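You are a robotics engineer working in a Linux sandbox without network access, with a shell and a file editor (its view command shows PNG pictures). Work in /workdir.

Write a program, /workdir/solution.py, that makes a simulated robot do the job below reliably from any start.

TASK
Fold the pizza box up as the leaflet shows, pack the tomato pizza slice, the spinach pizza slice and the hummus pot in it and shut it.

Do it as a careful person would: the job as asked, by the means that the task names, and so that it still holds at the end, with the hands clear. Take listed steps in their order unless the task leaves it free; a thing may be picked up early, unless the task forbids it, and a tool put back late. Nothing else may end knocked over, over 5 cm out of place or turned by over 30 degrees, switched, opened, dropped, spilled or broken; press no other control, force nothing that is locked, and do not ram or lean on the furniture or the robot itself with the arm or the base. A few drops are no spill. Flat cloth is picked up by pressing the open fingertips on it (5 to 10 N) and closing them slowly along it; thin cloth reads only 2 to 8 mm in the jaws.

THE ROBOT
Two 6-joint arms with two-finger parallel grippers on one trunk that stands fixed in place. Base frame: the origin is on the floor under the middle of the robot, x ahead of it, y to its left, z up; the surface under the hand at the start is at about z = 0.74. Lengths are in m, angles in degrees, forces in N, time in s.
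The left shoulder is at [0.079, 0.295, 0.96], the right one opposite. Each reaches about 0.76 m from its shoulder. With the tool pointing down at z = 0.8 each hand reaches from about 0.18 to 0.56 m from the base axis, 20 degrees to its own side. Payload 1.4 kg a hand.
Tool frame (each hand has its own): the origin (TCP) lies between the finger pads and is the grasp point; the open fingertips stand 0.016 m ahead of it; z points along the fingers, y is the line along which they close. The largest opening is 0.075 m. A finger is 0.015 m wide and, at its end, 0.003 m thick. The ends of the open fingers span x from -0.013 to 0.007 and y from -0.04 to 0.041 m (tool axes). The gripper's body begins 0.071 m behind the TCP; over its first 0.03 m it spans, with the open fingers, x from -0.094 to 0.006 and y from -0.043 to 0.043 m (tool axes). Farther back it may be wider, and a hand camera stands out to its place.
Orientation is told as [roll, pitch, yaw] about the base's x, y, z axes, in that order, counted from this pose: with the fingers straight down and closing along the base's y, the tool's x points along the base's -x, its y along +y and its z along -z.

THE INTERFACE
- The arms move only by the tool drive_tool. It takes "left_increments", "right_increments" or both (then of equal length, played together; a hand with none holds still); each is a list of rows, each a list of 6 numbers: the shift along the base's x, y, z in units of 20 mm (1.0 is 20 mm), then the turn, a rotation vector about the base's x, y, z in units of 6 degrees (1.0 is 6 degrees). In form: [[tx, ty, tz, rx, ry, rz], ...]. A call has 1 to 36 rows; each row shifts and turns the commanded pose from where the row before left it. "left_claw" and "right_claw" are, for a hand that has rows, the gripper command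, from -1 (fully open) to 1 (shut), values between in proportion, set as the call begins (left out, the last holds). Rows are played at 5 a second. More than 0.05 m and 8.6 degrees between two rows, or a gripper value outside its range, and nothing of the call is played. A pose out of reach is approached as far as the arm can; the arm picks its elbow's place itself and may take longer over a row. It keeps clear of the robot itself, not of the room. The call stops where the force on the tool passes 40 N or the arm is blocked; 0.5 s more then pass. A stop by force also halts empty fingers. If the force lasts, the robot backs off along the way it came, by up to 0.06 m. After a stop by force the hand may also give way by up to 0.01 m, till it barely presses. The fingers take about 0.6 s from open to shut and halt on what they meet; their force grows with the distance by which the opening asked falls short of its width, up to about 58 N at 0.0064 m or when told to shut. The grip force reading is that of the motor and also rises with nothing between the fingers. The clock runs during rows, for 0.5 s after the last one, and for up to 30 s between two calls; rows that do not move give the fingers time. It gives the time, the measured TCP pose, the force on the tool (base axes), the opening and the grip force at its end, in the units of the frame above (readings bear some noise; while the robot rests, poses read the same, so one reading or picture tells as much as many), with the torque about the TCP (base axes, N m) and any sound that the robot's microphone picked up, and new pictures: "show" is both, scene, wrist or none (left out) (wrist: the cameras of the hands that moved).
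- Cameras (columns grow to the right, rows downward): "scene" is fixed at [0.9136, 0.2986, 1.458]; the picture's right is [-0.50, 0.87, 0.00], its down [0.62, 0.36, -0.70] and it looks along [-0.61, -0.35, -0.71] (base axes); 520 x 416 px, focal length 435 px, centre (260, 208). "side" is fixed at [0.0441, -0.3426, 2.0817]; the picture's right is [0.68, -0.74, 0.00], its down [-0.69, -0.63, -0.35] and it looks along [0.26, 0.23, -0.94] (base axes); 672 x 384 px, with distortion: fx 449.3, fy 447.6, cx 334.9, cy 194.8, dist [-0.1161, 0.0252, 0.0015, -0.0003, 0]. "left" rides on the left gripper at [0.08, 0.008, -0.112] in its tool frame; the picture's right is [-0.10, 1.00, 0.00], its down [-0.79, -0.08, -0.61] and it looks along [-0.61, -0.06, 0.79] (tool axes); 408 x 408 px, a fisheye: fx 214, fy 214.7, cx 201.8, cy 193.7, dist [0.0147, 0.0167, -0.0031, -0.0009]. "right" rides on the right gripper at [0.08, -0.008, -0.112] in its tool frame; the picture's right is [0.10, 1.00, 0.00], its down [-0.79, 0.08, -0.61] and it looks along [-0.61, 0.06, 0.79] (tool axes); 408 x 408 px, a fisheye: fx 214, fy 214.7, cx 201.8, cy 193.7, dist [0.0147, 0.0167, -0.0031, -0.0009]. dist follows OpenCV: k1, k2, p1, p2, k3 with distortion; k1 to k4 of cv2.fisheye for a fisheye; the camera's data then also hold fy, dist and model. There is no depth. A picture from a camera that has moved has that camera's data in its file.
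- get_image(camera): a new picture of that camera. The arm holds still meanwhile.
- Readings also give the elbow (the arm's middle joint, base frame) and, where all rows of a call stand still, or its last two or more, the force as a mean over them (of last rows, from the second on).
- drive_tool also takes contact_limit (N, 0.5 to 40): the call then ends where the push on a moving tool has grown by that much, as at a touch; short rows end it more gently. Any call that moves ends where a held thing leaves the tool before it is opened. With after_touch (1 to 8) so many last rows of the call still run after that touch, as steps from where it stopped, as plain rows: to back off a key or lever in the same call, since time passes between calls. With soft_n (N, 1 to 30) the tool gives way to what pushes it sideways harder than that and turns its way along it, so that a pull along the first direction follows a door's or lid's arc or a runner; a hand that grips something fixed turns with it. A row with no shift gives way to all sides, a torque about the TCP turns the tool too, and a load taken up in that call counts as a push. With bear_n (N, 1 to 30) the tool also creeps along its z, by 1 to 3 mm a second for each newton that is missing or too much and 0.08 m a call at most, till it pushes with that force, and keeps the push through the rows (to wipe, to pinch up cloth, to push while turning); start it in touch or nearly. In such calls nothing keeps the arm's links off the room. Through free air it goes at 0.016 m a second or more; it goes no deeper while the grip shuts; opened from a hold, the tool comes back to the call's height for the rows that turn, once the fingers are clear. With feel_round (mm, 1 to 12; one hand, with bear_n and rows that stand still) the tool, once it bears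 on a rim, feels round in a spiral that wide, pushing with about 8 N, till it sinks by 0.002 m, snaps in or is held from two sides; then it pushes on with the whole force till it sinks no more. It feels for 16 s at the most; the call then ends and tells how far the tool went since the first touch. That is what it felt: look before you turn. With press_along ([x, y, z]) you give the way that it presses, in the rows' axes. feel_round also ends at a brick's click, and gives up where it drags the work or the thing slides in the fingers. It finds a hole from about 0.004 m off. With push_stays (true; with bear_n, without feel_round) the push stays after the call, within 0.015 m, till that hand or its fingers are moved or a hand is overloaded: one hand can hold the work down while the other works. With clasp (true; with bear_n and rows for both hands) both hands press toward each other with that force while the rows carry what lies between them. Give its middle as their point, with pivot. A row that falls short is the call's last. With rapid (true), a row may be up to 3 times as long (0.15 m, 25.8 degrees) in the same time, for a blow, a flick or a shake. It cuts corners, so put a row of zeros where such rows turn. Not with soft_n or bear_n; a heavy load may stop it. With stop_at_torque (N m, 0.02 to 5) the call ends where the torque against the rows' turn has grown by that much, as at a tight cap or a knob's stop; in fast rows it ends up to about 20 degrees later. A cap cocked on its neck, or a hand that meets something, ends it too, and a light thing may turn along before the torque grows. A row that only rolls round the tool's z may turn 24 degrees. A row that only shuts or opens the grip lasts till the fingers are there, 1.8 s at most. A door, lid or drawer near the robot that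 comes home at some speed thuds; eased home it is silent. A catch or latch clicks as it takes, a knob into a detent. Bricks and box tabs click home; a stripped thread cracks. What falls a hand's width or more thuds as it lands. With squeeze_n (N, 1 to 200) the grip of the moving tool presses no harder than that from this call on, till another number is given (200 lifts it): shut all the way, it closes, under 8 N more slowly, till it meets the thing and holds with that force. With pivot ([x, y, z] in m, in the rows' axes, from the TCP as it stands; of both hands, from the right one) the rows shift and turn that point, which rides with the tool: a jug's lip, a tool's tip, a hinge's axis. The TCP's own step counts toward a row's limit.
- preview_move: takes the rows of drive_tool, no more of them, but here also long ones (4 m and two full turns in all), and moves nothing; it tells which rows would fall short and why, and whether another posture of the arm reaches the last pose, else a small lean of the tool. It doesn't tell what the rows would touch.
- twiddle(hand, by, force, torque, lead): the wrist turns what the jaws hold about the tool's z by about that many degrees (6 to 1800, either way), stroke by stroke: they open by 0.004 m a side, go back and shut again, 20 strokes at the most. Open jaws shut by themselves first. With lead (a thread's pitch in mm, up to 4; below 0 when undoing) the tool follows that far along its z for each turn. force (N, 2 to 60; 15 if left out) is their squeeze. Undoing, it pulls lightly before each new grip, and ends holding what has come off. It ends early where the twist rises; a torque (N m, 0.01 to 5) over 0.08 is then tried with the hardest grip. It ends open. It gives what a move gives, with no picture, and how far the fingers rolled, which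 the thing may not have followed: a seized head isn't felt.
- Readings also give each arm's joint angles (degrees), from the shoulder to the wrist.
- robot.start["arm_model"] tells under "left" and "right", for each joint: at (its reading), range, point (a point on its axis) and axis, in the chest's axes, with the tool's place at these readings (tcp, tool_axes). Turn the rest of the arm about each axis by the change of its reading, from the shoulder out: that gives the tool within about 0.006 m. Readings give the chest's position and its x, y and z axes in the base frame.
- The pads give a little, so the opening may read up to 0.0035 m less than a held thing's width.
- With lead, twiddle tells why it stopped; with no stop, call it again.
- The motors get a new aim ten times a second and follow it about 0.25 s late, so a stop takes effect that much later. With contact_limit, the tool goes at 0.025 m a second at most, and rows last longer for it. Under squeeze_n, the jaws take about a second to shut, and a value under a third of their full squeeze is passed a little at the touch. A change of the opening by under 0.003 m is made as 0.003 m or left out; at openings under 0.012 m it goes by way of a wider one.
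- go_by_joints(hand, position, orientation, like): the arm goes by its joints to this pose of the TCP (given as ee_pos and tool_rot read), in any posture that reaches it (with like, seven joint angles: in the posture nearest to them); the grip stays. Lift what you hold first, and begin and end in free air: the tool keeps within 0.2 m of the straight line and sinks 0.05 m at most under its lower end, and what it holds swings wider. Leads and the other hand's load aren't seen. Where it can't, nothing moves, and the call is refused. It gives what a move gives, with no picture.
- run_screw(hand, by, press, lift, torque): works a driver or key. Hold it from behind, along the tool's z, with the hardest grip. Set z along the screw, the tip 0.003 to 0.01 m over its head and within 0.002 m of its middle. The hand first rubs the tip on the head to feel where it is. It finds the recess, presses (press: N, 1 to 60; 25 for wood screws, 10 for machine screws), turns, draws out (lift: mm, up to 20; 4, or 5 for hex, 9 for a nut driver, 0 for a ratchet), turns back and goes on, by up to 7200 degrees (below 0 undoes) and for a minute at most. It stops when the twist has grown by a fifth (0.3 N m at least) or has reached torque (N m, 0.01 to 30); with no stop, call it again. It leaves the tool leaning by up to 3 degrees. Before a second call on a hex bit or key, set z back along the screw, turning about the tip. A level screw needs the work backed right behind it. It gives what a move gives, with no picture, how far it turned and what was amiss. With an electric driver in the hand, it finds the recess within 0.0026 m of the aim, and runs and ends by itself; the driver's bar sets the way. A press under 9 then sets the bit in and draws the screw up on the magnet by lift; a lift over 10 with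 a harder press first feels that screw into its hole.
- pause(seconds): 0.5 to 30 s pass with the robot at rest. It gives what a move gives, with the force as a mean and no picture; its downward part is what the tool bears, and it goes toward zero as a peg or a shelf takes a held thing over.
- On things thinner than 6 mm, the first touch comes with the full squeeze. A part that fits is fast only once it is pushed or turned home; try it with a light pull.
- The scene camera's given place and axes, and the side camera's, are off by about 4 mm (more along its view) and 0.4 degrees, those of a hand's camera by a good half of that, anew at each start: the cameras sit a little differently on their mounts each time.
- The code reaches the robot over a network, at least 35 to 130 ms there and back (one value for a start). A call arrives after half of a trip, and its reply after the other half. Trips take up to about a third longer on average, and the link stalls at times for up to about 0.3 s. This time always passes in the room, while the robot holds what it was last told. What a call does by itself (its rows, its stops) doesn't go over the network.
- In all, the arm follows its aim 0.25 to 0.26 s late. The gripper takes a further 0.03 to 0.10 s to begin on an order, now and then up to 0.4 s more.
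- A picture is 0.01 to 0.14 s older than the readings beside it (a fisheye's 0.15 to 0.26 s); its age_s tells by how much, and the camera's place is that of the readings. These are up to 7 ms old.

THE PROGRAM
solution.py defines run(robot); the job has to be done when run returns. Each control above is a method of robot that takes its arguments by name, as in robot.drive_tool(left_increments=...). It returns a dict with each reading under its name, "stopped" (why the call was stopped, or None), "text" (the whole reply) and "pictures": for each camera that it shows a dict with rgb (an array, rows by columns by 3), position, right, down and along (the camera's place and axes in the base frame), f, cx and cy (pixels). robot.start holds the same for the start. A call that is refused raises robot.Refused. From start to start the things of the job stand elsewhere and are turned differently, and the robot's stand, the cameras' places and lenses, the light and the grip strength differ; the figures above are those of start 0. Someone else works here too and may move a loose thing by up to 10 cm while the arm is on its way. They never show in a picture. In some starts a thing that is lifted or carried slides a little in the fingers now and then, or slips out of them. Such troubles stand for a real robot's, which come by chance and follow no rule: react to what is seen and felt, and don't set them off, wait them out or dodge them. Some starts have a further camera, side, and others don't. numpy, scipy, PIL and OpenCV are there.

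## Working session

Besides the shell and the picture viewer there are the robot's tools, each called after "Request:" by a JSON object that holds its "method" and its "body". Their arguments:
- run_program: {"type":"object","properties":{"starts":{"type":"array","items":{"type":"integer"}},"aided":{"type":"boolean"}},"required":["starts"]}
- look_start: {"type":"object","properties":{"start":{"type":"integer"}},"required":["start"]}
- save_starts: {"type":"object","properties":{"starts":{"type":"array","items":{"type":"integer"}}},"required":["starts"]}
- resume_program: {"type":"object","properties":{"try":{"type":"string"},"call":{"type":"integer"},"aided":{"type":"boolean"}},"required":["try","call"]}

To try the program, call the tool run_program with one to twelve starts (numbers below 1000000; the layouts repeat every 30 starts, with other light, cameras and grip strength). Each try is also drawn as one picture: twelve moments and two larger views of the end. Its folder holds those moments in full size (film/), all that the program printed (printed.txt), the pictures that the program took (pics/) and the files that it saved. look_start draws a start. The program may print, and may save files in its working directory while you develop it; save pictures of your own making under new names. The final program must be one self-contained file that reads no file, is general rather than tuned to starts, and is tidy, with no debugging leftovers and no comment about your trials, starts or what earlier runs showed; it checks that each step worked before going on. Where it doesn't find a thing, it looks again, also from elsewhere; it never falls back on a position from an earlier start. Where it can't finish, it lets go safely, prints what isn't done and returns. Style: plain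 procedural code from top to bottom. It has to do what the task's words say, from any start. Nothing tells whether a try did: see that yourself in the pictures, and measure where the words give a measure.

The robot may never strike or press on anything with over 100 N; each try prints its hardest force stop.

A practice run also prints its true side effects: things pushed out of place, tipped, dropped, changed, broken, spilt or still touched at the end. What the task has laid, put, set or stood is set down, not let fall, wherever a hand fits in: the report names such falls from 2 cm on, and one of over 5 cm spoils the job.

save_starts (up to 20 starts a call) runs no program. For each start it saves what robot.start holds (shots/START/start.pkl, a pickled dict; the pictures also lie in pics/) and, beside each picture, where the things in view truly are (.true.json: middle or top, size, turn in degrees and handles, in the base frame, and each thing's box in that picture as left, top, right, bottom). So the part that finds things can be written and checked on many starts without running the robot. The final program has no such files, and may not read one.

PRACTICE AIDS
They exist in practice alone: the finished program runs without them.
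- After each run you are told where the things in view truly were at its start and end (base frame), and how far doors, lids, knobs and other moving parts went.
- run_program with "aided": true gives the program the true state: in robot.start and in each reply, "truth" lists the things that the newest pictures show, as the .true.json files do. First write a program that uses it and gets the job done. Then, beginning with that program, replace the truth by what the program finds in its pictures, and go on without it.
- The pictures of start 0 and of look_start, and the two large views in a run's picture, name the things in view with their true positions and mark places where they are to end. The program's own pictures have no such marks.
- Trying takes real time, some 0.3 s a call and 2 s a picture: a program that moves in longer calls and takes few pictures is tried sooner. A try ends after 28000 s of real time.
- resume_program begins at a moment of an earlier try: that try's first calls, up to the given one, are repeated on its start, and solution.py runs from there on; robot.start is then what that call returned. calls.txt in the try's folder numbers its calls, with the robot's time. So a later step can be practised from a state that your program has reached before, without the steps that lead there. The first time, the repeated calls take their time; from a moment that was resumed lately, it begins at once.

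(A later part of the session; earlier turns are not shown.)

View /workdir/tmp/s0_scene.png

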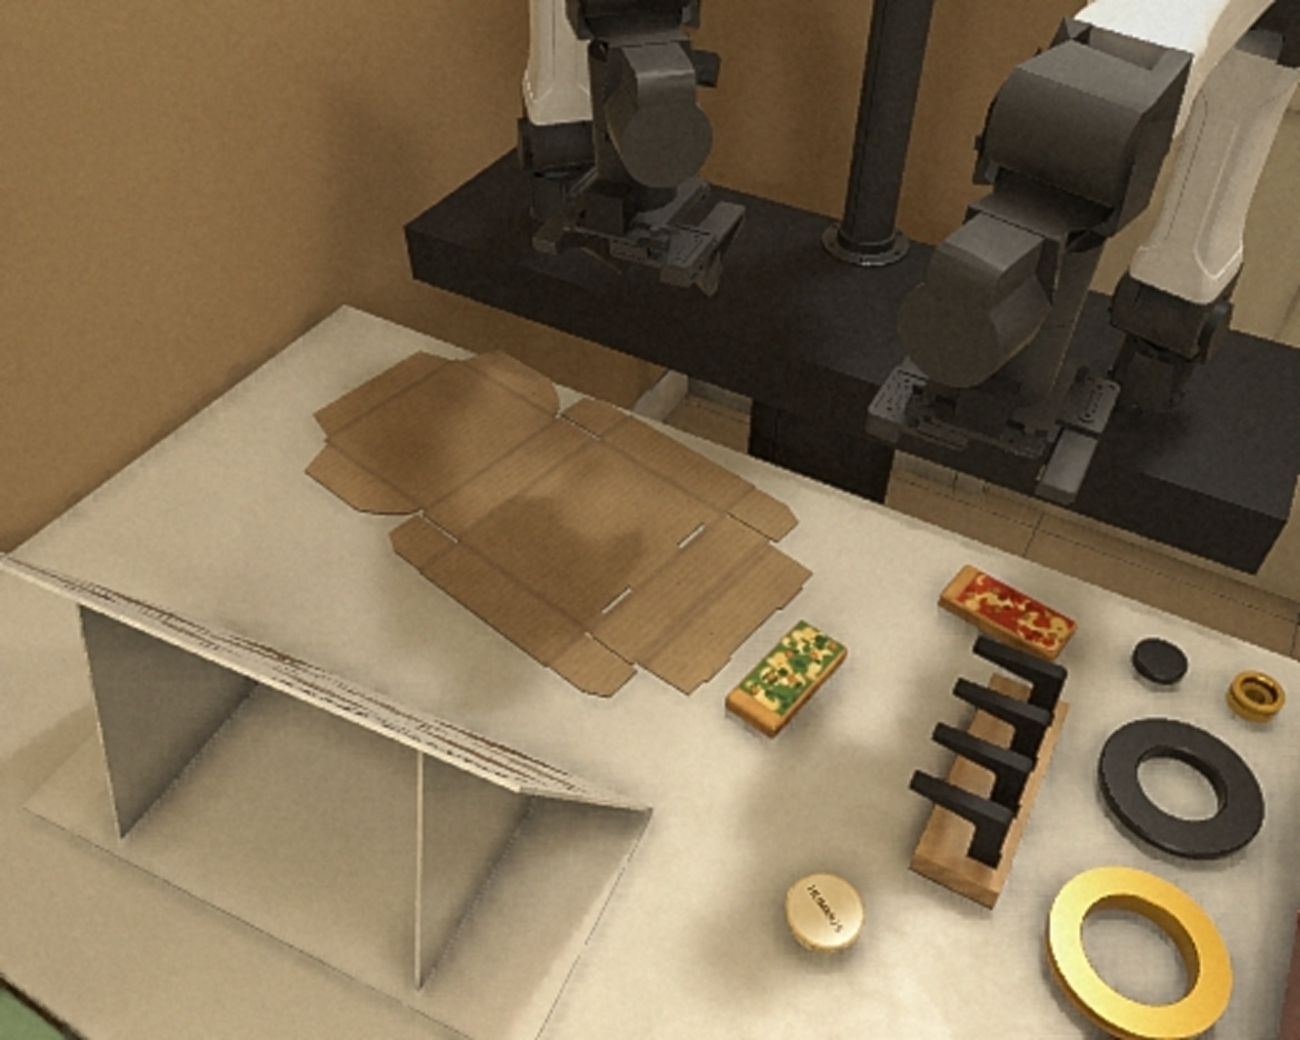

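View /workdir/tmp/s0_side.png

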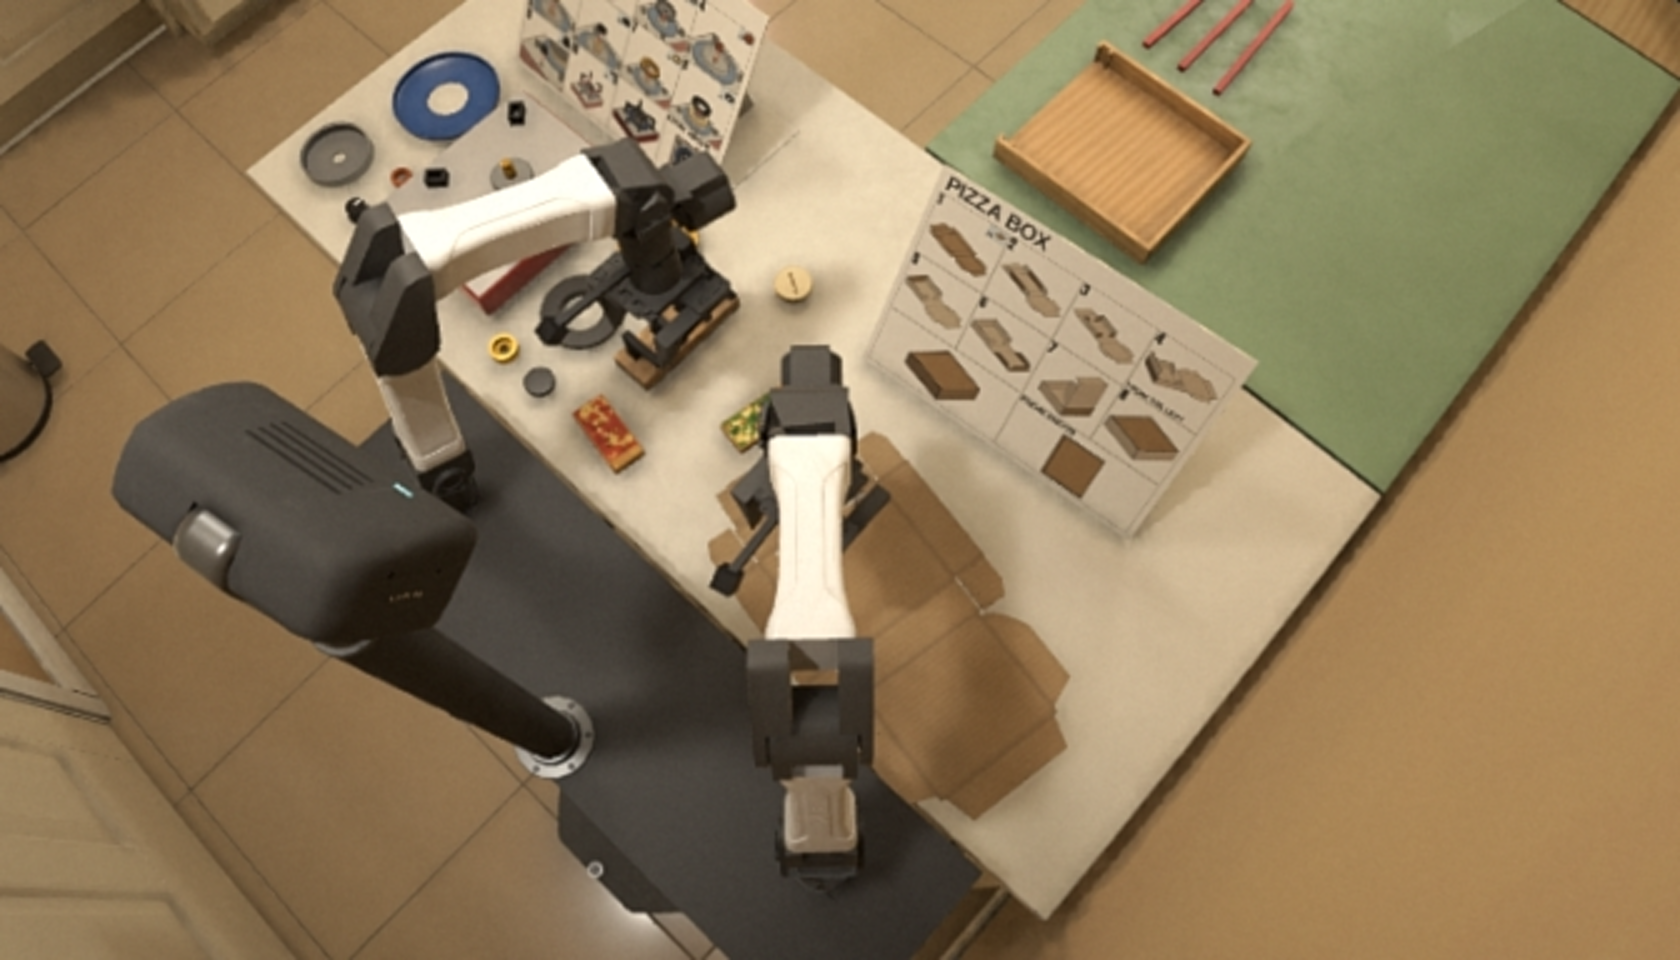

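View /workdir/tmp/s0_right.png

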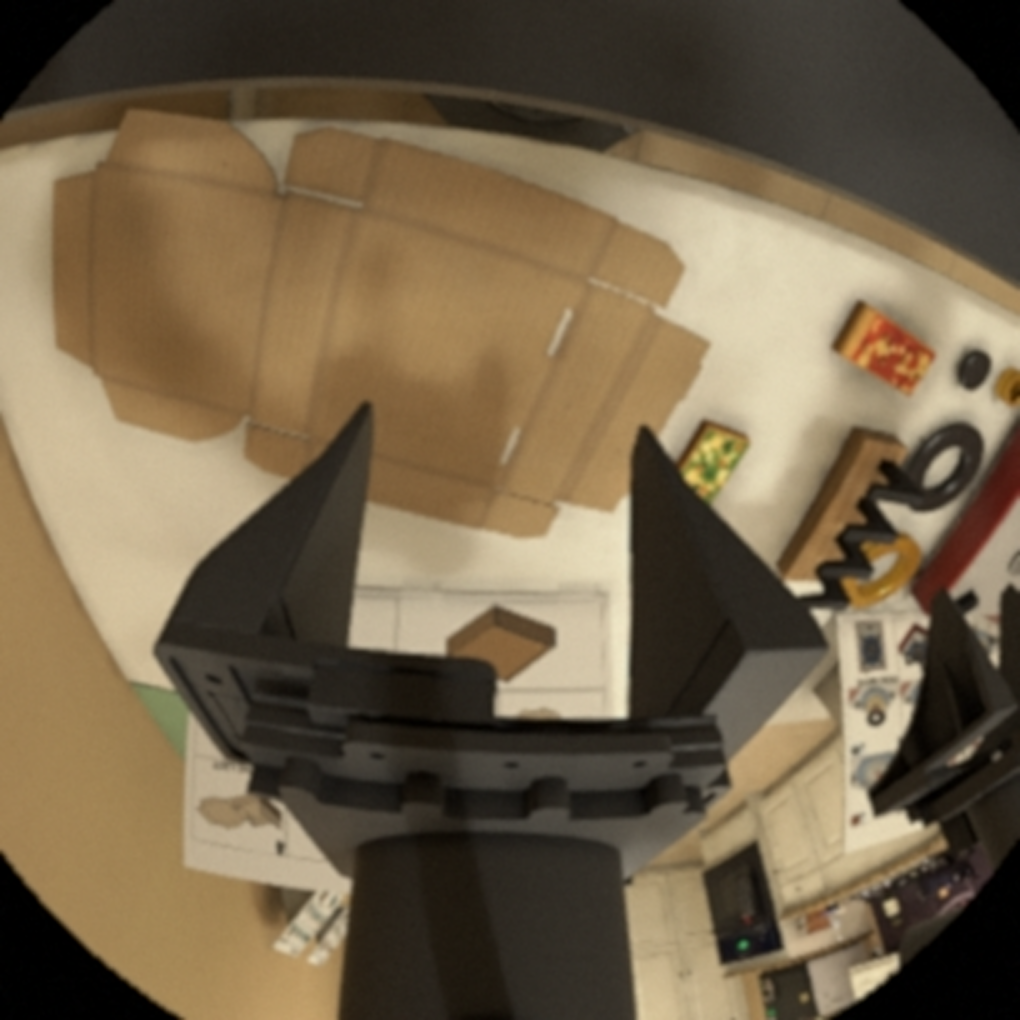

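View /workdir/tmp/s0_left.png

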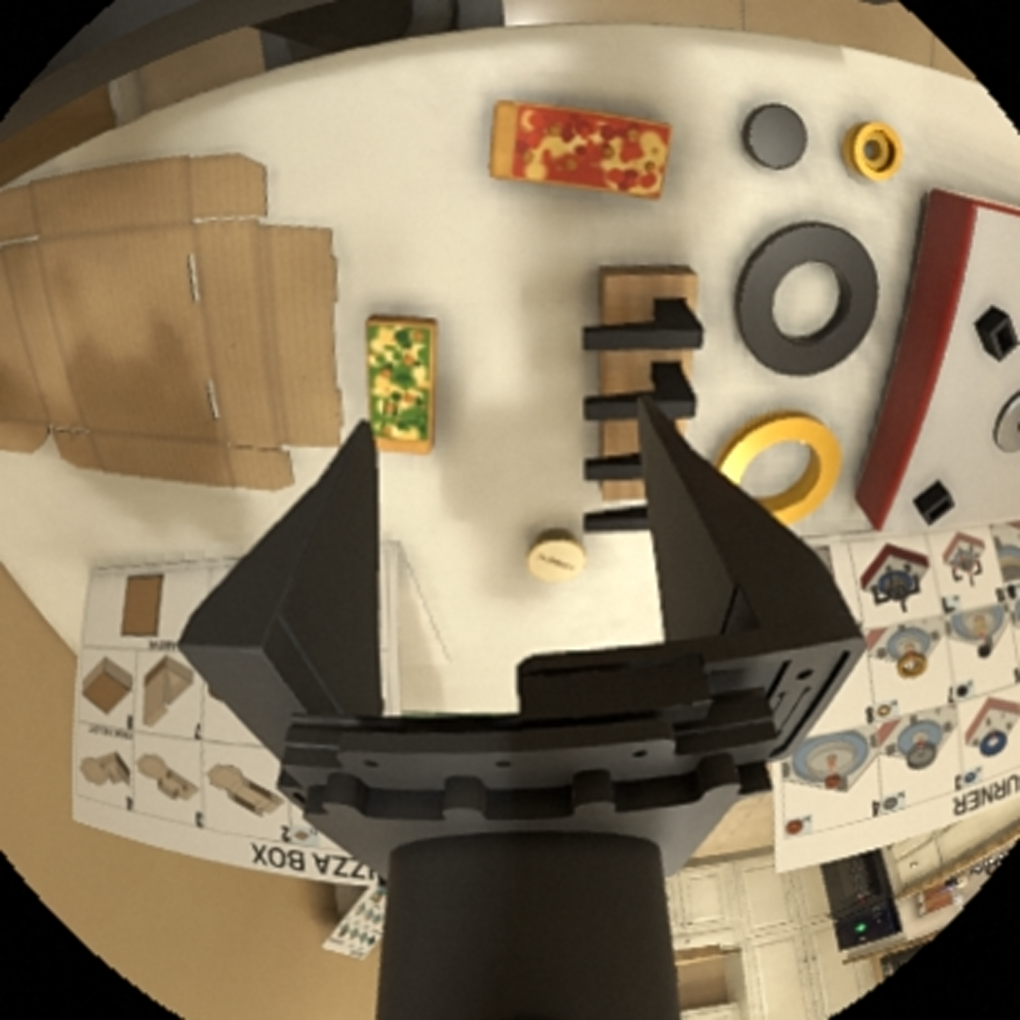

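```bash
cd /workdir; python3 -c "
import pickle,json,cv2,numpy as np,glob
ims=[]
for i in range(30):
    s=pickle.load(open(f'shots/{i}/start.pkl','rb'))
    T={}
    for f in glob.glob(f'shots/{i}/pics/*.true.json'):
        for t in json.load(open(f))['things']: T[t['name']]=t
    def g(n):
        t=T.get(n)
        return None if t is None else (t['centre'],t.get('yaw'))
    print(i,list(s['pictures']),T['pizza box']['size'],g('pizza box'),'tom',g('tomato pizza slice'),'spi',g('spinach pizza slice'),'pot',g('hummus pot'),s['left_ee_pos'],s['right_ee_pos'], s['chest position'])
    print('    ',[n for n in T if not n.startswith('pizza box')])
    im=s['pictures']['scene']['rgb'][:,:,::-1].copy()
    cv2.putText(im,str(i),(5,25),0,0.9,(0,0,255),2)
    ims.append(im)
print(set(im.shape for im in ims))
for k in range(3):
    rows=[np.hstack([cv2.resize(x,(520,416)) for x in ims[k*10+r*4:k*10+min(10,r*4+4)]]+[np.zeros((416,520,3),np.uint8)]*(2 if r==2 else 0)) for r in range(3)]
    cv2.imwrite(f'tmp/all{k}.png',np.vstack(rows))
"
```

```text
0 ['scene', 'right', 'left', 'side'] [0.183, 0.163, 0.003] ([0.342, -0.09, 0.741], 169.0) tom ([0.26, 0.268, 0.748], 170.0) spi ([0.411, 0.136, 0.748], -100.0) pot ([0.58, 0.241, 0.75], 59.0) [0.3251, 0.2224, 0.9732] [0.2618, -0.0637, 0.9826] [-0.0001, -0.0001, 0.96]
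     ['tomato pizza slice', 'spinach pizza slice', 'hummus pot', 'pan support', 'drying block']
1 ['scene', 'right', 'left', 'side'] [0.183, 0.163, 0.003] ([0.458, -0.256, 0.741], 164.0) tom ([0.575, 0.103, 0.748], 177.0) spi ([0.463, 0.088, 0.748], 120.0) pot ([0.353, 0.138, 0.75], 107.0) [0.3467, 0.504, 0.9512] [0.2866, -0.171, 0.9968] [0.0001, 0.0001, 0.96]
     ['tomato pizza slice', 'spinach pizza slice', 'hummus pot', 'burner body', 'small flame crown', 'enamel ring', 'small enamel disc', 'pan support', 'large flame crown']
2 ['scene', 'right', 'left', 'side'] [0.183, 0.163, 0.003] ([0.433, -0.16, 0.741], -162.0) tom ([0.351, 0.131, 0.748], -61.0) spi ([0.591, 0.051, 0.748], -79.0) pot ([0.64, -0.034, 0.75], -179.0) [0.3477, 0.4893, 0.9523] [0.3225, -0.227, 0.9811] [-0.0002, 0.0001, 0.96]
     ['tomato pizza slice', 'spinach pizza slice', 'hummus pot', 'burner body', 'small flame crown', 'enamel ring']
3 ['scene', 'right', 'left', 'side'] [0.183, 0.163, 0.003] ([0.407, -0.19, 0.741], 175.0) tom ([0.272, 0.158, 0.748], 161.0) spi ([0.474, 0.101, 0.748], -12.0) pot ([0.616, 0.213, 0.75], 0.0) [0.2689, 0.4567, 0.9817] [0.2882, -0.166, 1.0048] [-0.0003, -0.0001, 0.96]
     ['tomato pizza slice', 'spinach pizza slice', 'hummus pot', 'small flame crown', 'enamel ring', 'small enamel disc', 'burner body', 'pan support']
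4 ['scene', 'right', 'left', 'side'] [0.183, 0.163, 0.003] ([0.491, -0.015, 0.741], -158.0) tom ([0.382, 0.283, 0.748], -16.0) spi ([0.521, 0.248, 0.748], -113.0) pot ([0.633, 0.173, 0.75], 75.0) [0.3169, 0.2329, 1.027] [0.2685, -0.0336, 0.9505] [-0.0, 0.0, 0.96]
     ['tomato pizza slice', 'spinach pizza slice', 'hummus pot', 'pan support', 'small enamel disc']
5 ['scene', 'right', 'left', 'side'] [0.183, 0.163, 0.003] ([0.397, -0.103, 0.741], -159.0) tom ([0.259, 0.2, 0.748], 24.0) spi ([0.404, 0.176, 0.748], 72.0) pot ([0.589, 0.119, 0.75], 7.0) [0.3466, 0.1903, 0.9502] [0.3223, -0.0774, 0.9508] [-0.0, 0.0, 0.9599]
     ['tomato pizza slice', 'spinach pizza slice', 'hummus pot', 'pan support', 'drying block']
6 ['scene', 'right', 'left', 'side'] [0.183, 0.163, 0.003] ([0.467, -0.195, 0.741], 163.0) tom ([0.413, 0.104, 0.748], 150.0) spi ([0.582, 0.051, 0.748], -97.0) pot ([0.722, 0.125, 0.75], -52.0) [0.3096, 0.1202, 0.9735] [0.3536, -0.1736, 0.9504] [-0.0, 0.0001, 0.9599]
     ['tomato pizza slice', 'spinach pizza slice', 'hummus pot', 'pan support', 'small enamel disc']
7 ['scene', 'right', 'left', 'side'] [0.183, 0.163, 0.003] ([0.459, -0.171, 0.741], 160.0) tom ([0.36, 0.145, 0.748], -29.0) spi ([0.687, 0.049, 0.748], 29.0) pot ([0.591, 0.056, 0.75], -96.0) [0.3449, 0.4998, 0.954] [0.3002, -0.1426, 1.0071] [-0.0, 0.0001, 0.9599]
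     ['tomato pizza slice', 'spinach pizza slice', 'hummus pot', 'burner body', 'small flame crown', 'enamel ring', 'small enamel disc']
8 ['scene', 'right', 'left', 'side'] [0.183, 0.163, 0.003] ([0.424, -0.109, 0.741], -160.0) tom ([0.349, 0.16, 0.748], -122.0) spi ([0.502, 0.089, 0.748], -116.0) pot ([0.645, 0.088, 0.75], -140.0) [0.3007, 0.1443, 1.0053] [0.2502, -0.1016, 1.0129] [0.0001, -0.0, 0.9602]
     ['tomato pizza slice', 'spinach pizza slice', 'hummus pot', 'pan support', 'small enamel disc', 'small flame crown']
9 ['scene', 'right', 'left', 'side'] [0.183, 0.163, 0.003] ([0.452, -0.178, 0.741], 169.0) tom ([0.363, 0.098, 0.748], 111.0) spi ([0.496, 0.054, 0.748], -104.0) pot ([0.601, 0.039, 0.75], -9.0) [0.3158, 0.0991, 0.9504] [0.3271, -0.2196, 0.9965] [0.0001, 0.0, 0.9601]
     ['tomato pizza slice', 'spinach pizza slice', 'hummus pot', 'pan support', 'small enamel disc', 'drying block']
10 ['scene', 'right', 'left', 'side'] [0.183, 0.163, 0.003] ([0.498, -0.061, 0.741], -175.0) tom ([0.418, 0.335, 0.748], -42.0) spi ([0.636, 0.198, 0.748], 4.0) pot ([0.441, 0.215, 0.75], -133.0) [0.3173, 0.2336, 1.0262] [0.2627, -0.0608, 0.9972] [-0.0002, -0.0001, 0.9597]
     ['tomato pizza slice', 'spinach pizza slice', 'hummus pot', 'pan support', 'small enamel disc']
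11 ['scene', 'right', 'left', 'side'] [0.183, 0.163, 0.003] ([0.367, -0.184, 0.741], -171.0) tom ([0.42, 0.155, 0.748], -94.0) spi ([0.541, 0.013, 0.748], 45.0) pot ([0.601, 0.128, 0.75], -99.0) [0.2772, 0.4418, 0.9819] [0.2895, -0.1625, 0.9835] [0.0001, 0.0001, 0.96]
     ['tomato pizza slice', 'spinach pizza slice', 'hummus pot', 'small flame crown', 'small enamel disc', 'enamel ring', 'pan support']
12 ['scene', 'right', 'left', 'side'] [0.183, 0.163, 0.003] ([0.511, -0.16, 0.741], 159.0) tom ([0.342, 0.173, 0.748], 49.0) spi ([0.495, 0.155, 0.748], -18.0) pot ([0.624, 0.238, 0.75], -23.0) [0.3182, 0.5295, 0.953] [0.3152, -0.1011, 0.9517] [-0.0, -0.0001, 0.9602]
     ['tomato pizza slice', 'spinach pizza slice', 'hummus pot', 'small flame crown', 'enamel ring', 'burner body', 'small enamel disc', 'pan support']
13 ['scene', 'right', 'left', 'side'] [0.183, 0.163, 0.003] ([0.488, -0.26, 0.741], -171.0) tom ([0.54, 0.026, 0.748], 126.0) spi ([0.686, -0.092, 0.748], -175.0) pot ([0.653, 0.013, 0.75], 77.0) [0.2667, 0.0452, 0.9542] [0.3092, -0.2429, 0.9508] [0.0, -0.0001, 0.9601]
     ['tomato pizza slice', 'spinach pizza slice', 'hummus pot', 'pan support', 'small enamel disc']
14 ['scene', 'right', 'left', 'side'] [0.183, 0.163, 0.003] ([0.429, -0.143, 0.741], 141.0) tom ([0.331, 0.203, 0.748], 167.0) spi ([0.458, 0.129, 0.748], -101.0) pot ([0.589, 0.051, 0.75], 6.0) [0.3153, 0.1042, 0.9727] [0.2886, -0.1666, 0.9876] [-0.0, 0.0001, 0.9601]
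     ['tomato pizza slice', 'spinach pizza slice', 'hummus pot', 'pan support', 'drying block']
15 ['scene', 'right', 'left', 'side'] [0.183, 0.163, 0.003] ([0.363, -0.054, 0.741], -165.0) tom ([0.342, 0.187, 0.748], -78.0) spi ([0.25, 0.279, 0.748], -95.0) pot ([0.462, 0.172, 0.75], -90.0) [0.2827, 0.1749, 1.0251] [0.2679, -0.0258, 0.9511] [0.0001, -0.0001, 0.9602]
     ['tomato pizza slice', 'spinach pizza slice', 'hummus pot', 'pan support']
16 ['scene', 'right', 'left', 'side'] [0.183, 0.163, 0.003] ([0.474, -0.191, 0.741], 172.0) tom ([0.316, 0.094, 0.748], 41.0) spi ([0.451, 0.049, 0.748], -80.0) pot ([0.309, 0.248, 0.75], 3.0) [0.3205, 0.0851, 0.9515] [0.3074, -0.1252, 0.9517] [0.0002, 0.0, 0.9599]
     ['tomato pizza slice', 'spinach pizza slice', 'hummus pot', 'pan support', 'drying block']
17 ['scene', 'right', 'left', 'side'] [0.183, 0.163, 0.003] ([0.4, -0.163, 0.741], -171.0) tom ([0.333, 0.171, 0.748], 178.0) spi ([0.435, 0.13, 0.748], -134.0) pot ([0.595, 0.078, 0.75], 25.0) [0.3036, 0.1423, 0.9911] [0.3018, -0.1415, 0.9921] [0.0, 0.0001, 0.9599]
     ['tomato pizza slice', 'spinach pizza slice', 'hummus pot', 'pan support', 'small enamel disc']
18 ['scene', 'right', 'left', 'side'] [0.183, 0.163, 0.003] ([0.464, -0.076, 0.741], 169.0) tom ([0.352, 0.223, 0.748], 156.0) spi ([0.751, 0.155, 0.748], -111.0) pot ([0.64, 0.117, 0.75], -96.0) [0.3373, 0.2057, 0.9493] [0.2592, -0.0763, 1.0165] [0.0, 0.0001, 0.96]
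     ['tomato pizza slice', 'spinach pizza slice', 'hummus pot', 'pan support', 'small enamel disc', 'drying block', 'small flame crown', 'enamel ring']
19 ['scene', 'right', 'left', 'side'] [0.183, 0.163, 0.003] ([0.503, -0.166, 0.741], 180.0) tom ([0.398, 0.042, 0.748], 162.0) spi ([0.504, 0.083, 0.748], -33.0) pot ([0.64, 0.05, 0.75], 13.0) [0.3181, 0.105, 0.9517] [0.3013, -0.1393, 1.0076] [0.0, 0.0001, 0.9599]
     ['tomato pizza slice', 'spinach pizza slice', 'hummus pot', 'pan support', 'small enamel disc', 'small flame crown']
20 ['scene', 'right', 'left', 'side'] [0.183, 0.163, 0.003] ([0.453, -0.101, 0.741], -173.0) tom ([0.373, 0.178, 0.748], -4.0) spi ([0.525, 0.131, 0.748], -103.0) pot ([0.601, 0.21, 0.75], -94.0) [0.3421, 0.1993, 0.9707] [0.3202, -0.0869, 0.95] [0.0, 0.0, 0.96]
     ['tomato pizza slice', 'spinach pizza slice', 'hummus pot', 'pan support', 'small enamel disc']
21 ['scene', 'right', 'left', 'side'] [0.183, 0.163, 0.003] ([0.339, -0.117, 0.741], 166.0) tom ([0.302, 0.148, 0.748], -65.0) spi ([0.447, 0.133, 0.748], 21.0) pot ([0.57, 0.214, 0.75], 96.0) [0.3103, 0.5375, 0.9523] [0.357, -0.1635, 0.9503] [-0.0001, -0.0, 0.9602]
     ['tomato pizza slice', 'spinach pizza slice', 'hummus pot', 'burner body', 'small flame crown', 'enamel ring']
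22 ['scene', 'right', 'left', 'side'] [0.183, 0.163, 0.003] ([0.411, 0.02, 0.741], 173.0) tom ([0.315, 0.29, 0.748], -130.0) spi ([0.534, 0.253, 0.748], -93.0) pot ([0.688, 0.189, 0.75], -28.0) [0.3161, 0.2397, 0.9727] [0.2691, -0.0041, 0.9505] [0.0001, 0.0002, 0.96]
     ['tomato pizza slice', 'spinach pizza slice', 'hummus pot', 'pan support']
23 ['scene', 'right', 'left', 'side'] [0.183, 0.163, 0.003] ([0.428, -0.204, 0.741], 156.0) tom ([0.379, 0.079, 0.748], -173.0) spi ([0.566, 0.077, 0.748], 176.0) pot ([0.717, 0.188, 0.75], -47.0) [0.2772, 0.4439, 1.0157] [0.3438, -0.1928, 0.9497] [-0.0001, 0.0001, 0.96]
     ['tomato pizza slice', 'spinach pizza slice', 'hummus pot', 'small flame crown']
24 ['scene', 'right', 'left', 'side'] [0.183, 0.163, 0.003] ([0.509, -0.148, 0.741], 153.0) tom ([0.4, 0.105, 0.748], 125.0) spi ([0.59, 0.11, 0.748], -100.0) pot ([0.741, 0.125, 0.75], 15.0) [0.3549, 0.1664, 0.9504] [0.3034, -0.1363, 0.9843] [0.0001, -0.0001, 0.9598]
     ['tomato pizza slice', 'spinach pizza slice', 'hummus pot', 'pan support', 'small enamel disc', 'small flame crown', 'drying block', 'enamel ring']
25 ['scene', 'right', 'left', 'side'] [0.183, 0.163, 0.003] ([0.476, -0.189, 0.741], 179.0) tom ([0.337, 0.105, 0.748], 10.0) spi ([0.475, 0.074, 0.748], -115.0) pot ([0.62, 0.035, 0.75], 105.0) [0.2627, 0.0771, 1.0153] [0.2803, -0.1803, 0.9975] [0.0, 0.0, 0.96]
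     ['tomato pizza slice', 'spinach pizza slice', 'hummus pot', 'pan support', 'small enamel disc']
26 ['scene', 'right', 'left', 'side'] [0.183, 0.163, 0.003] ([0.434, -0.175, 0.741], 156.0) tom ([0.307, 0.162, 0.748], 53.0) spi ([0.509, 0.075, 0.748], -88.0) pot ([0.605, 0.158, 0.75], -171.0) [0.3358, 0.5101, 0.9529] [0.3086, -0.1221, 0.9982] [-0.0001, -0.0001, 0.9599]
     ['tomato pizza slice', 'spinach pizza slice', 'hummus pot', 'burner body', 'small flame crown', 'enamel ring', 'small enamel disc', 'pan support']
27 ['scene', 'right', 'left', 'side'] [0.183, 0.163, 0.003] ([0.471, -0.19, 0.741], 176.0) tom ([0.321, 0.158, 0.748], -88.0) spi ([0.345, 0.068, 0.748], -112.0) pot ([0.519, 0.144, 0.75], 170.0) [0.3053, 0.1377, 0.9736] [0.3053, -0.1301, 1.004] [-0.0002, -0.0001, 0.9601]
     ['tomato pizza slice', 'spinach pizza slice', 'hummus pot', 'pan support', 'small enamel disc', 'drying block']
28 ['scene', 'right', 'left', 'side'] [0.183, 0.163, 0.003] ([0.387, -0.124, 0.741], -176.0) tom ([0.326, 0.181, 0.748], -153.0) spi ([0.573, 0.091, 0.748], 11.0) pot ([0.711, 0.115, 0.75], -168.0) [0.3243, 0.5233, 0.9533] [0.3159, -0.1053, 0.9503] [-0.0002, 0.0001, 0.96]
     ['tomato pizza slice', 'spinach pizza slice', 'hummus pot', 'burner body', 'small flame crown', 'enamel ring', 'small enamel disc']
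29 ['scene', 'right', 'left', 'side'] [0.183, 0.163, 0.003] ([0.452, -0.122, 0.741], 156.0) tom ([0.383, 0.239, 0.748], -170.0) spi ([0.574, 0.12, 0.748], 164.0) pot ([0.374, 0.123, 0.75], 155.0) [0.2539, 0.4698, 0.9867] [0.2559, -0.0879, 0.9922] [-0.0, 0.0, 0.96]
     ['tomato pizza slice', 'spinach pizza slice', 'hummus pot', 'small flame crown', 'small enamel disc', 'enamel ring', 'pan support', 'burner body']
{(416, 520, 3)}
```

View /workdir/tmp/all0.png

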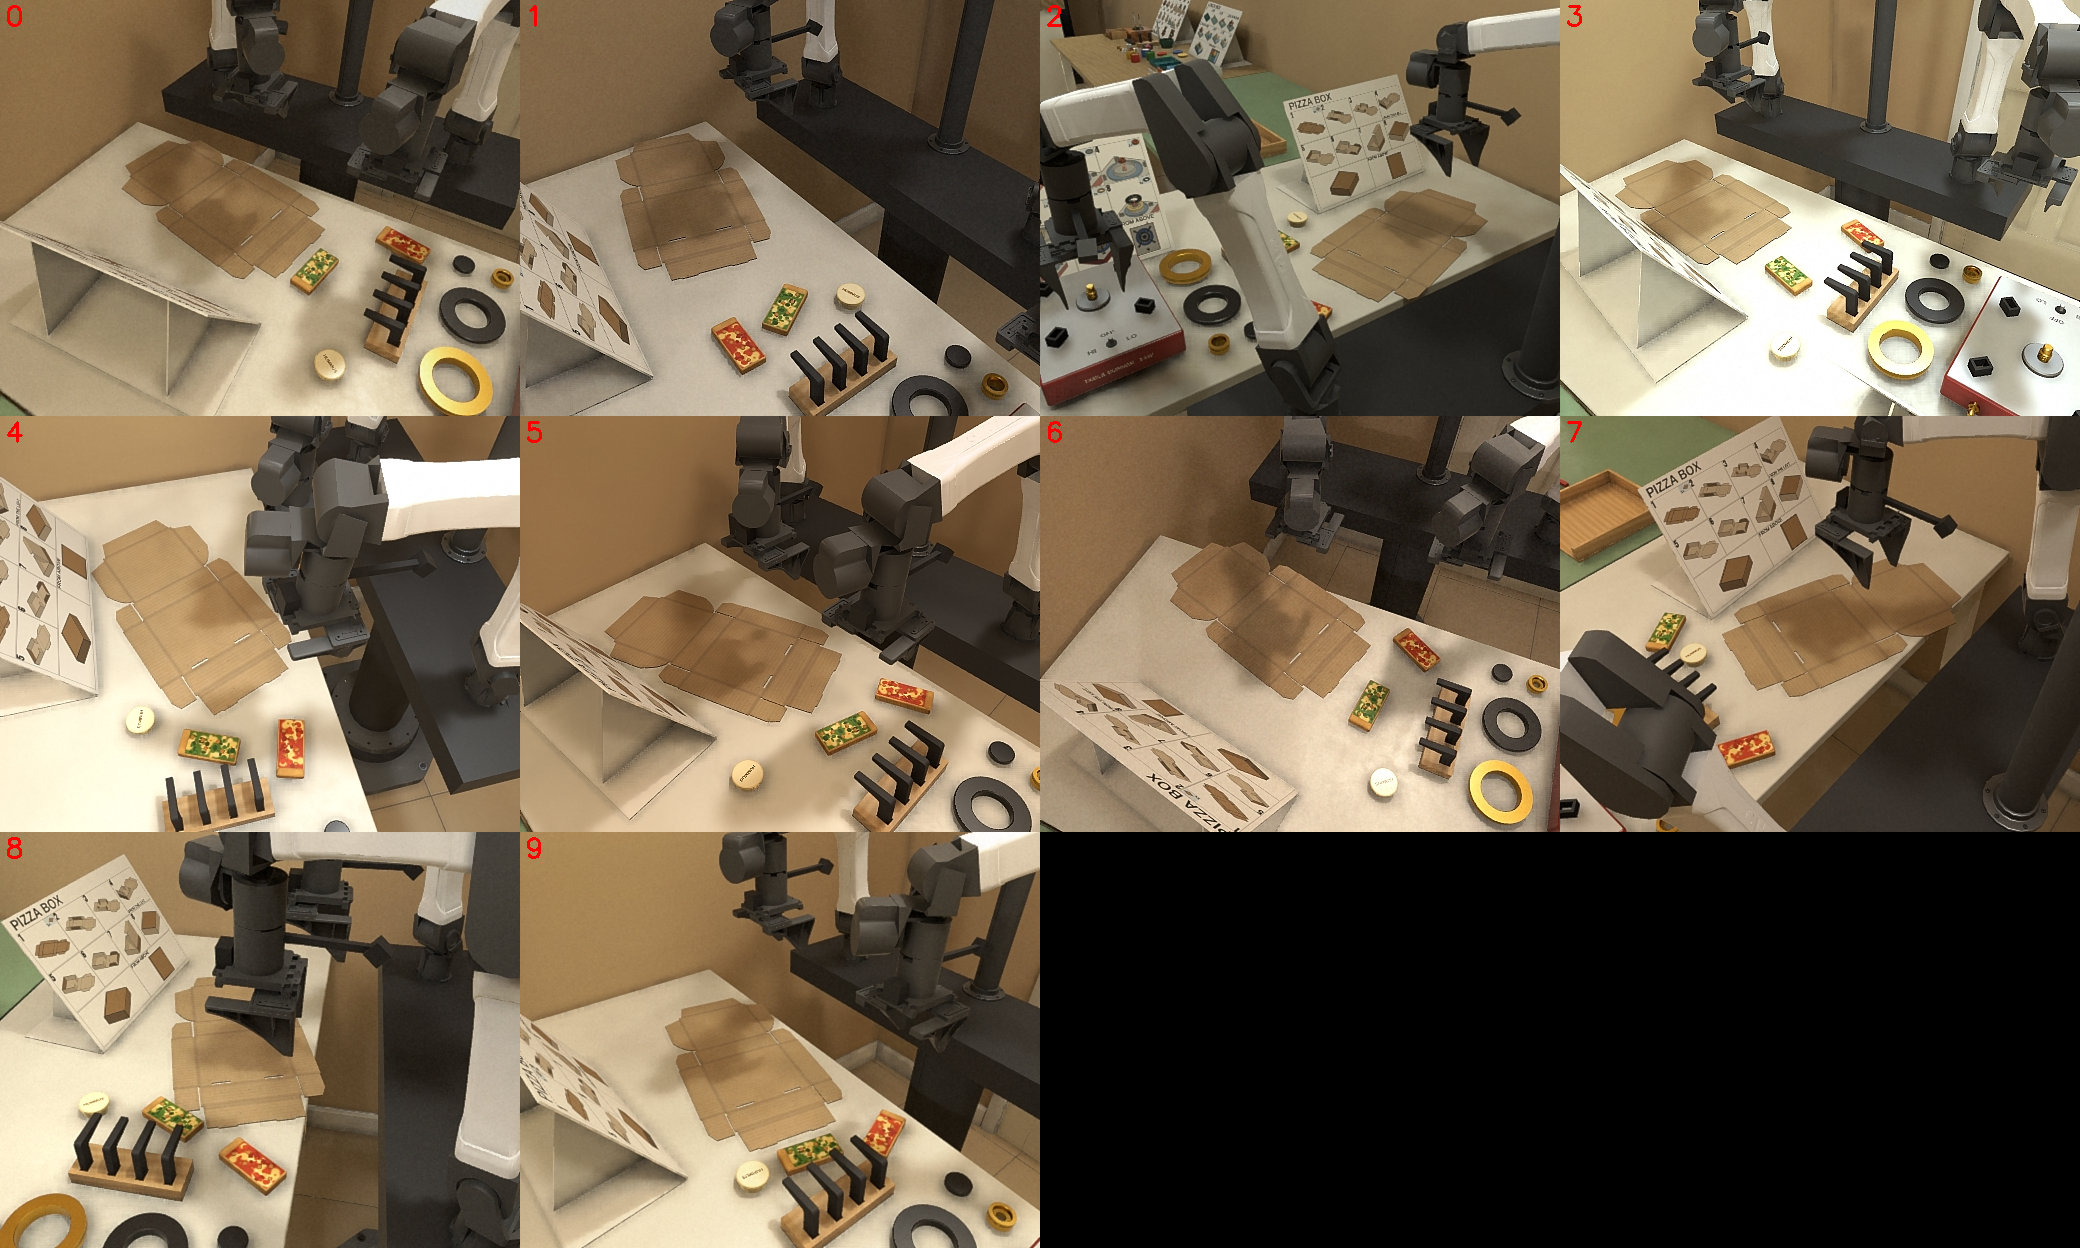

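```bash
cd /workdir; cat > solution.py <<'EOF'
import numpy as np, pickle
from scipy.spatial.transform import Rotation as Rot
R0=np.diag([-1.,1,-1])
def rot(rpy): return Rot.from_euler('xyz',rpy,degrees=True).as_matrix()@R0
def run(robot):
    st=robot.start
    log=[]
    print(dir(robot))
    def go(h,p,rpy,show='wrist',claw=None):
        nonlocal st
        p0=np.array(st[h+'_ee_pos']);Ra=rot(st[h+'_tool_rot'])
        d=np.array(p)-p0; rv=Rot.from_matrix(rot(rpy)@Ra.T).as_rotvec(degrees=True)
        n=int(max(2,np.ceil(np.linalg.norm(d)/0.025),np.ceil(np.linalg.norm(rv)/7)))
        rows=[list(d/n/0.02)+list(rv/n/6)]*n+[[0]*6]*2
        kw={h+'_increments':rows,'show':show}
        if claw is not None: kw[h+'_claw']=claw
        st=robot.drive_tool(**kw)
        log.append(st)
        print('goal',h,p,rpy,'->',st[h+'_ee_pos'],st[h+'_tool_rot'],st[h+'_force'],st['stopped'],st['t'])
    go('right',[0.40,-0.12,0.95],[0,0,0])
    print(st['text'])
    for i in range(3):
        st=robot.drive_tool(right_increments=[[0]*6]); print(st['right_ee_pos'],st['right_tool_rot'],st['t'])
    go('right',[0.55,-0.08,1.0],[0,-50,0])
    go('right',[0.62,-0.02,1.02],[0,-70,0])
    go('right',[0.62,-0.16,1.02],[0,-70,0])
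    go('right',[0.62,-0.10,0.97],[0,-70,0])
    go('right',[0.50,-0.10,0.97],[0,-20,0])
    go('right',[0.44,-0.02,0.86],[0,0,0])
    go('right',[0.42,-0.18,0.86],[0,0,0])
    go('right',[0.40,-0.3,0.86],[0,0,0],claw=1)
    go('right',[0.40,-0.1,0.90],[0,-15,0],claw=1)
    print(robot.preview_move(right_increments=[[10,0,0,0,0,0],[10,0,0,0,0,0]])['text'])
    pickle.dump(log,open('log.pkl','wb'))
EOF
```

```text
(no output)
```

Request:
{"method": "run_program", "body": {"starts": [0], "aided": true}}

```text
start 0: the program ran to its end; ended at 25 s after 14 calls; force stops 0; side effects: none; picture: runs/003_start0/film.png
truly, at the start (base frame, m): pizza box middle [0.342, -0.09, 0.741], turned 169.0 degrees; tomato pizza slice middle [0.26, 0.268, 0.748], turned 170.0 degrees; pizza box inside top [0.342, -0.092, 0.743], turned 169.0 degrees; spinach pizza slice middle [0.411, 0.136, 0.748], turned -100.0 degrees; hummus pot middle [0.58, 0.241, 0.75], turned 59.0 degrees; pan support middle [0.359, 0.294, 0.781], turned 90.0 degrees; pan support middle [0.403, 0.294, 0.781], turned 90.0 degrees; pan support middle [0.447, 0.294, 0.781], turned 90.0 degrees; pizza box right side middle [0.228, -0.068, 0.741], turned to 0.0 degrees (shut 90.0, open 0.0); drying block middle [0.425, 0.308, 0.752], turned -90.0 degrees; pizza box right front ear middle [0.249, 0.037, 0.741], turned to -0.0 degrees (shut 90.0, open 0.0); pan support middle [0.491, 0.294, 0.781], turned 90.0 degrees; pizza box right back ear middle [0.208, -0.172, 0.741], turned to 0.0 degrees (shut 90.0, open 0.0); pizza box front wall middle [0.363, 0.014, 0.741], turned to -0.0 degrees (shut 90.0, open 0.0); pizza box back wall middle [0.322, -0.195, 0.741], turned to -0.0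 degrees (shut 90.0, open 0.0); pizza box wall top middle [0.368, 0.041, 0.741], turned to -0.0 degrees (shut 90.0, open 0.0)
truly, at the end (base frame, m): pizza box middle [0.342, -0.09, 0.741], turned 169.0 degrees; tomato pizza slice middle [0.26, 0.268, 0.748], turned 170.0 degrees; pizza box inside top [0.342, -0.092, 0.743], turned 169.0 degrees; spinach pizza slice middle [0.411, 0.136, 0.748], turned -100.0 degrees; hummus pot middle [0.58, 0.241, 0.75], turned 59.0 degrees; pizza box left side middle [0.456, -0.113, 0.741], turned to 0.0 degrees (shut 90.0, open 0.0); pizza box back wall middle [0.322, -0.195, 0.741], turned to -0.0 degrees (shut 90.0, open 0.0); pizza box front wall middle [0.363, 0.014, 0.741], turned to -0.0 degrees (shut 90.0, open 0.0); pizza box left back ear middle [0.436, -0.216, 0.741], turned to 0.0 degrees (shut 90.0, open 0.0); pizza box left front ear middle [0.477, -0.007, 0.741], turned to -0.0 degrees (shut 90.0, open 0.0); pan support middle [0.359, 0.294, 0.781], turned 90.0 degrees; pizza box wall top middle [0.368, 0.041, 0.741], turned to -0.0 degrees (shut 90.0, open 0.0); pan support middle [0.403, 0.294, 0.781], turned 90.0 degrees; pizza box right side middle [0.228, -0.068, 0.741], turned to 0.0 degrees (shut 90.0, open 0.0); pizza box inner wall middle [0.373, 0.068, 0.741], turned to 0.0 degrees (shut 90.0, open 0.0); pan support middle [0.447, 0.294, 0.781], turned 90.0 degrees
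truly, parts that move: pizza box right side turns from 90 (shut) to 0 (open) degrees: 0 at the start, 0 to 0 on the way, 0 at the end; pizza box right front ear turns from 90 (shut) to 0 (open) degrees: -0 at the start, -0 to -0 on the way, -0 at the end; pizza box right back ear turns from 90 (shut) to 0 (open) degrees: 0 at the start, 0 to 0 on the way, 0 at the end; pizza box front wall turns from 90 (shut) to 0 (open) degrees: -0 at the start, -0 to -0 on the way, -0 at the end; pizza box back wall turns from 90 (shut) to 0 (open) degrees: -0 at the start, -0 to -0 on the way, -0 at the end; pizza box wall top turns from 90 (shut) to 0 (open) degrees: -0 at the start, -0 to -0 on the way, -0 at the end; pizza box left side turns from 90 (shut) to 0 (open) degrees: 0 at the start, 0 to 0 on the way, 0 at the end; pizza box left back ear turns from 90 (shut) to 0 (open) degrees: 0 at the start, 0 to 0 on the way, 0 at the end
_lt__', '__module__', '__ne__', '__new__', '__reduce__', '__reduce_ex__', '__repr__', '__setattr__', '__sizeof__', '__static_attributes__', '__str__', '__subclasshook__', '__weakref__', '_answer', '_n', 'start']
goal right [0.4, -0.12, 0.95] [0, 0, 0] -> [0.398, -0.1185, 0.9537] [0.5, -0.3, -0.1] [-9.5, -4.0, -2.7] None 2.4
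t: 2.4
left_ee_pos: [0.3251, 0.2225, 0.9732]
left_tool_rot: [-0.7, 0.1, -0.3]
left_force: [0.3, 0.5, -0.1]
left_mean force: [0.05, 0.2, 0.06]
left_wrist_torque: [0.01, 0.01, -0.04]
left_opening: 0.075
left_grasp_force: 0.1
left_joint angles: [13.7, 10.1, 0.0, 95.2, 74.6, 89.3, 13.4]
left_elbow: [0.124, 0.284, 1.2201]
right_ee_pos: [0.398, -0.1185, 0.9537]
right_tool_rot: [0.5, -0.3, -0.1]
right_force: [-9.5, -4.0, -2.7]
right_mean force: [-8.28, -3.51, -2.94]
right_wrist_torque: [0.0, -0.02, -0.05]
right_opening: 0.075
right_grasp_force: 0.0
right_joint angles: [25.3, 34.4, 0.0, 65.7, 79.4, 89.6, 25.3]
right_elbow: [0.2128, -0.2281, 1.178]
right joints allow a turn about the tool's z of: [90.0, -150.0]
chest position: [-0.0001, -0.0001, 0.96]
chest axes: [[1.0, 0.0, 0.0], [0.0, 1.0, 0.0], [0.0, 0.0, 1.0]]
[0.398, -0.1185, 0.9538] [0.5, -0.2, 0.0] 3.2
[0.398, -0.1185, 0.9538] [0.5, -0.3, 0.0] 4.0
[0.3981, -0.1185, 0.9538] [0.5, -0.3, 0.0] 4.8
goal right [0.55, -0.08, 1.0] [0, -50, 0] -> [0.5534, -0.082, 0.985] [-0.2, -47.9, -0.5] [8.1, 4.0, 2.6] None 7.3
goal right [0.62, -0.02, 1.02] [0, -70, 0] -> [0.615, -0.0232, 1.0313] [0.4, -71.0, -0.1] [-6.2, -4.9, -1.2] None 9.1
goal right [0.62, -0.16, 1.02] [0, -70, 0] -> [0.6247, -0.1552, 1.0085] [-1.7, -69.2, 0.7] [7.5, 3.2, 1.2] None 11.3
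goal right [0.62, -0.1, 0.97] [0, -70, 0] -> [0.6176, -0.0996, 0.9932] [0.7, -72.0, 0.8] [0.0, 0.0, 2.3] None 12.9
goal right [0.5, -0.1, 0.97] [0, -20, 0] -> [0.501, -0.1031, 0.964] [-0.9, -20.7, 0.2] [-9.9, -5.8, -4.7] None 15.5
goal right [0.44, -0.02, 0.86] [0, 0, 0] -> [0.4417, -0.0215, 0.8603] [-0.1, 0.0, 0.0] [-10.3, -7.7, -1.0] None 17.7
goal right [0.42, -0.18, 0.86] [0, 0, 0] -> [0.4152, -0.1774, 0.8473] [-0.9, 2.2, -0.9] [8.7, 2.9, -0.7] None 20.3
goal right [0.4, -0.3, 0.86] [0, 0, 0] -> [0.4029, -0.3006, 0.8627] [0.6, 0.2, -0.1] [7.4, 0.1, -0.3] None 22.3
goal right [0.4, -0.1, 0.9] [0, -15, 0] -> [0.3951, -0.1005, 0.9017] [0.3, -15.3, 1.0] [-2.0, -2.1, -0.9] None 25.1
right hand would fall short: row 1, 2 (row 1: the arm can't take that pose from this posture; short by 0.055 m and 0.0 degrees; no clear posture reaches the last pose from here)
```

```bash
cd /workdir; ls -R runs/003_start0 | head -80; cat runs/003_start0/calls.txt | cut -c1-200; python3 -c "
import cv2,numpy as np,glob
fs=sorted(glob.glob('runs/003_start0/pics/*right.png'))
print(fs)
ims=[cv2.imread(f) for f in fs][1:11]
while len(ims)<10: ims.append(ims[0]*0)
cv2.imwrite('tmp/a.png',np.vstack([np.hstack(ims[:5]),np.hstack(ims[5:])]))
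"
```

```text
runs/003_start0:
calls.txt
film
film.png
log.pkl
pics
printed.txt
solution.py

runs/003_start0/film:
00_0s.png
01_0s.png
02_7s.png
03_7s.png
04_7s.png
05_13s.png
06_13s.png
07_20s.png
08_20s.png
09_20s.png
10_25s.png
11_25s.png

runs/003_start0/pics:
000_left.json
000_left.png
000_right.json
000_right.png
000_scene.json
000_scene.png
000_side.json
000_side.png
001_right.json
001_right.png
005_right.json
005_right.png
007_right.json
007_right.png
008_right.json
008_right.png
009_right.json
009_right.png
011_right.json
011_right.png
012_right.json
012_right.png
013_right.json
013_right.png
015_right.json
015_right.png
016_right.json
016_right.png
1 2.4 s drive_tool
2 3.2 s drive_tool
3 4.0 s drive_tool
4 4.8 s drive_tool
5 7.3 s drive_tool
6 9.1 s drive_tool
7 11.3 s drive_tool
8 12.9 s drive_tool
9 15.5 s drive_tool
10 17.7 s drive_tool
11 20.3 s drive_tool
12 22.3 s drive_tool
13 25.1 s drive_tool
14 25.2 s preview_move
['runs/003_start0/pics/000_right.png', 'runs/003_start0/pics/001_right.png', 'runs/003_start0/pics/005_right.png', 'runs/003_start0/pics/007_right.png', 'runs/003_start0/pics/008_right.png', 'runs/003_start0/pics/009_right.png', 'runs/003_start0/pics/011_right.png', 'runs/003_start0/pics/012_right.png', 'runs/003_start0/pics/013_right.png', 'runs/003_start0/pics/015_right.png', 'runs/003_start0/pics/016_right.png']
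```

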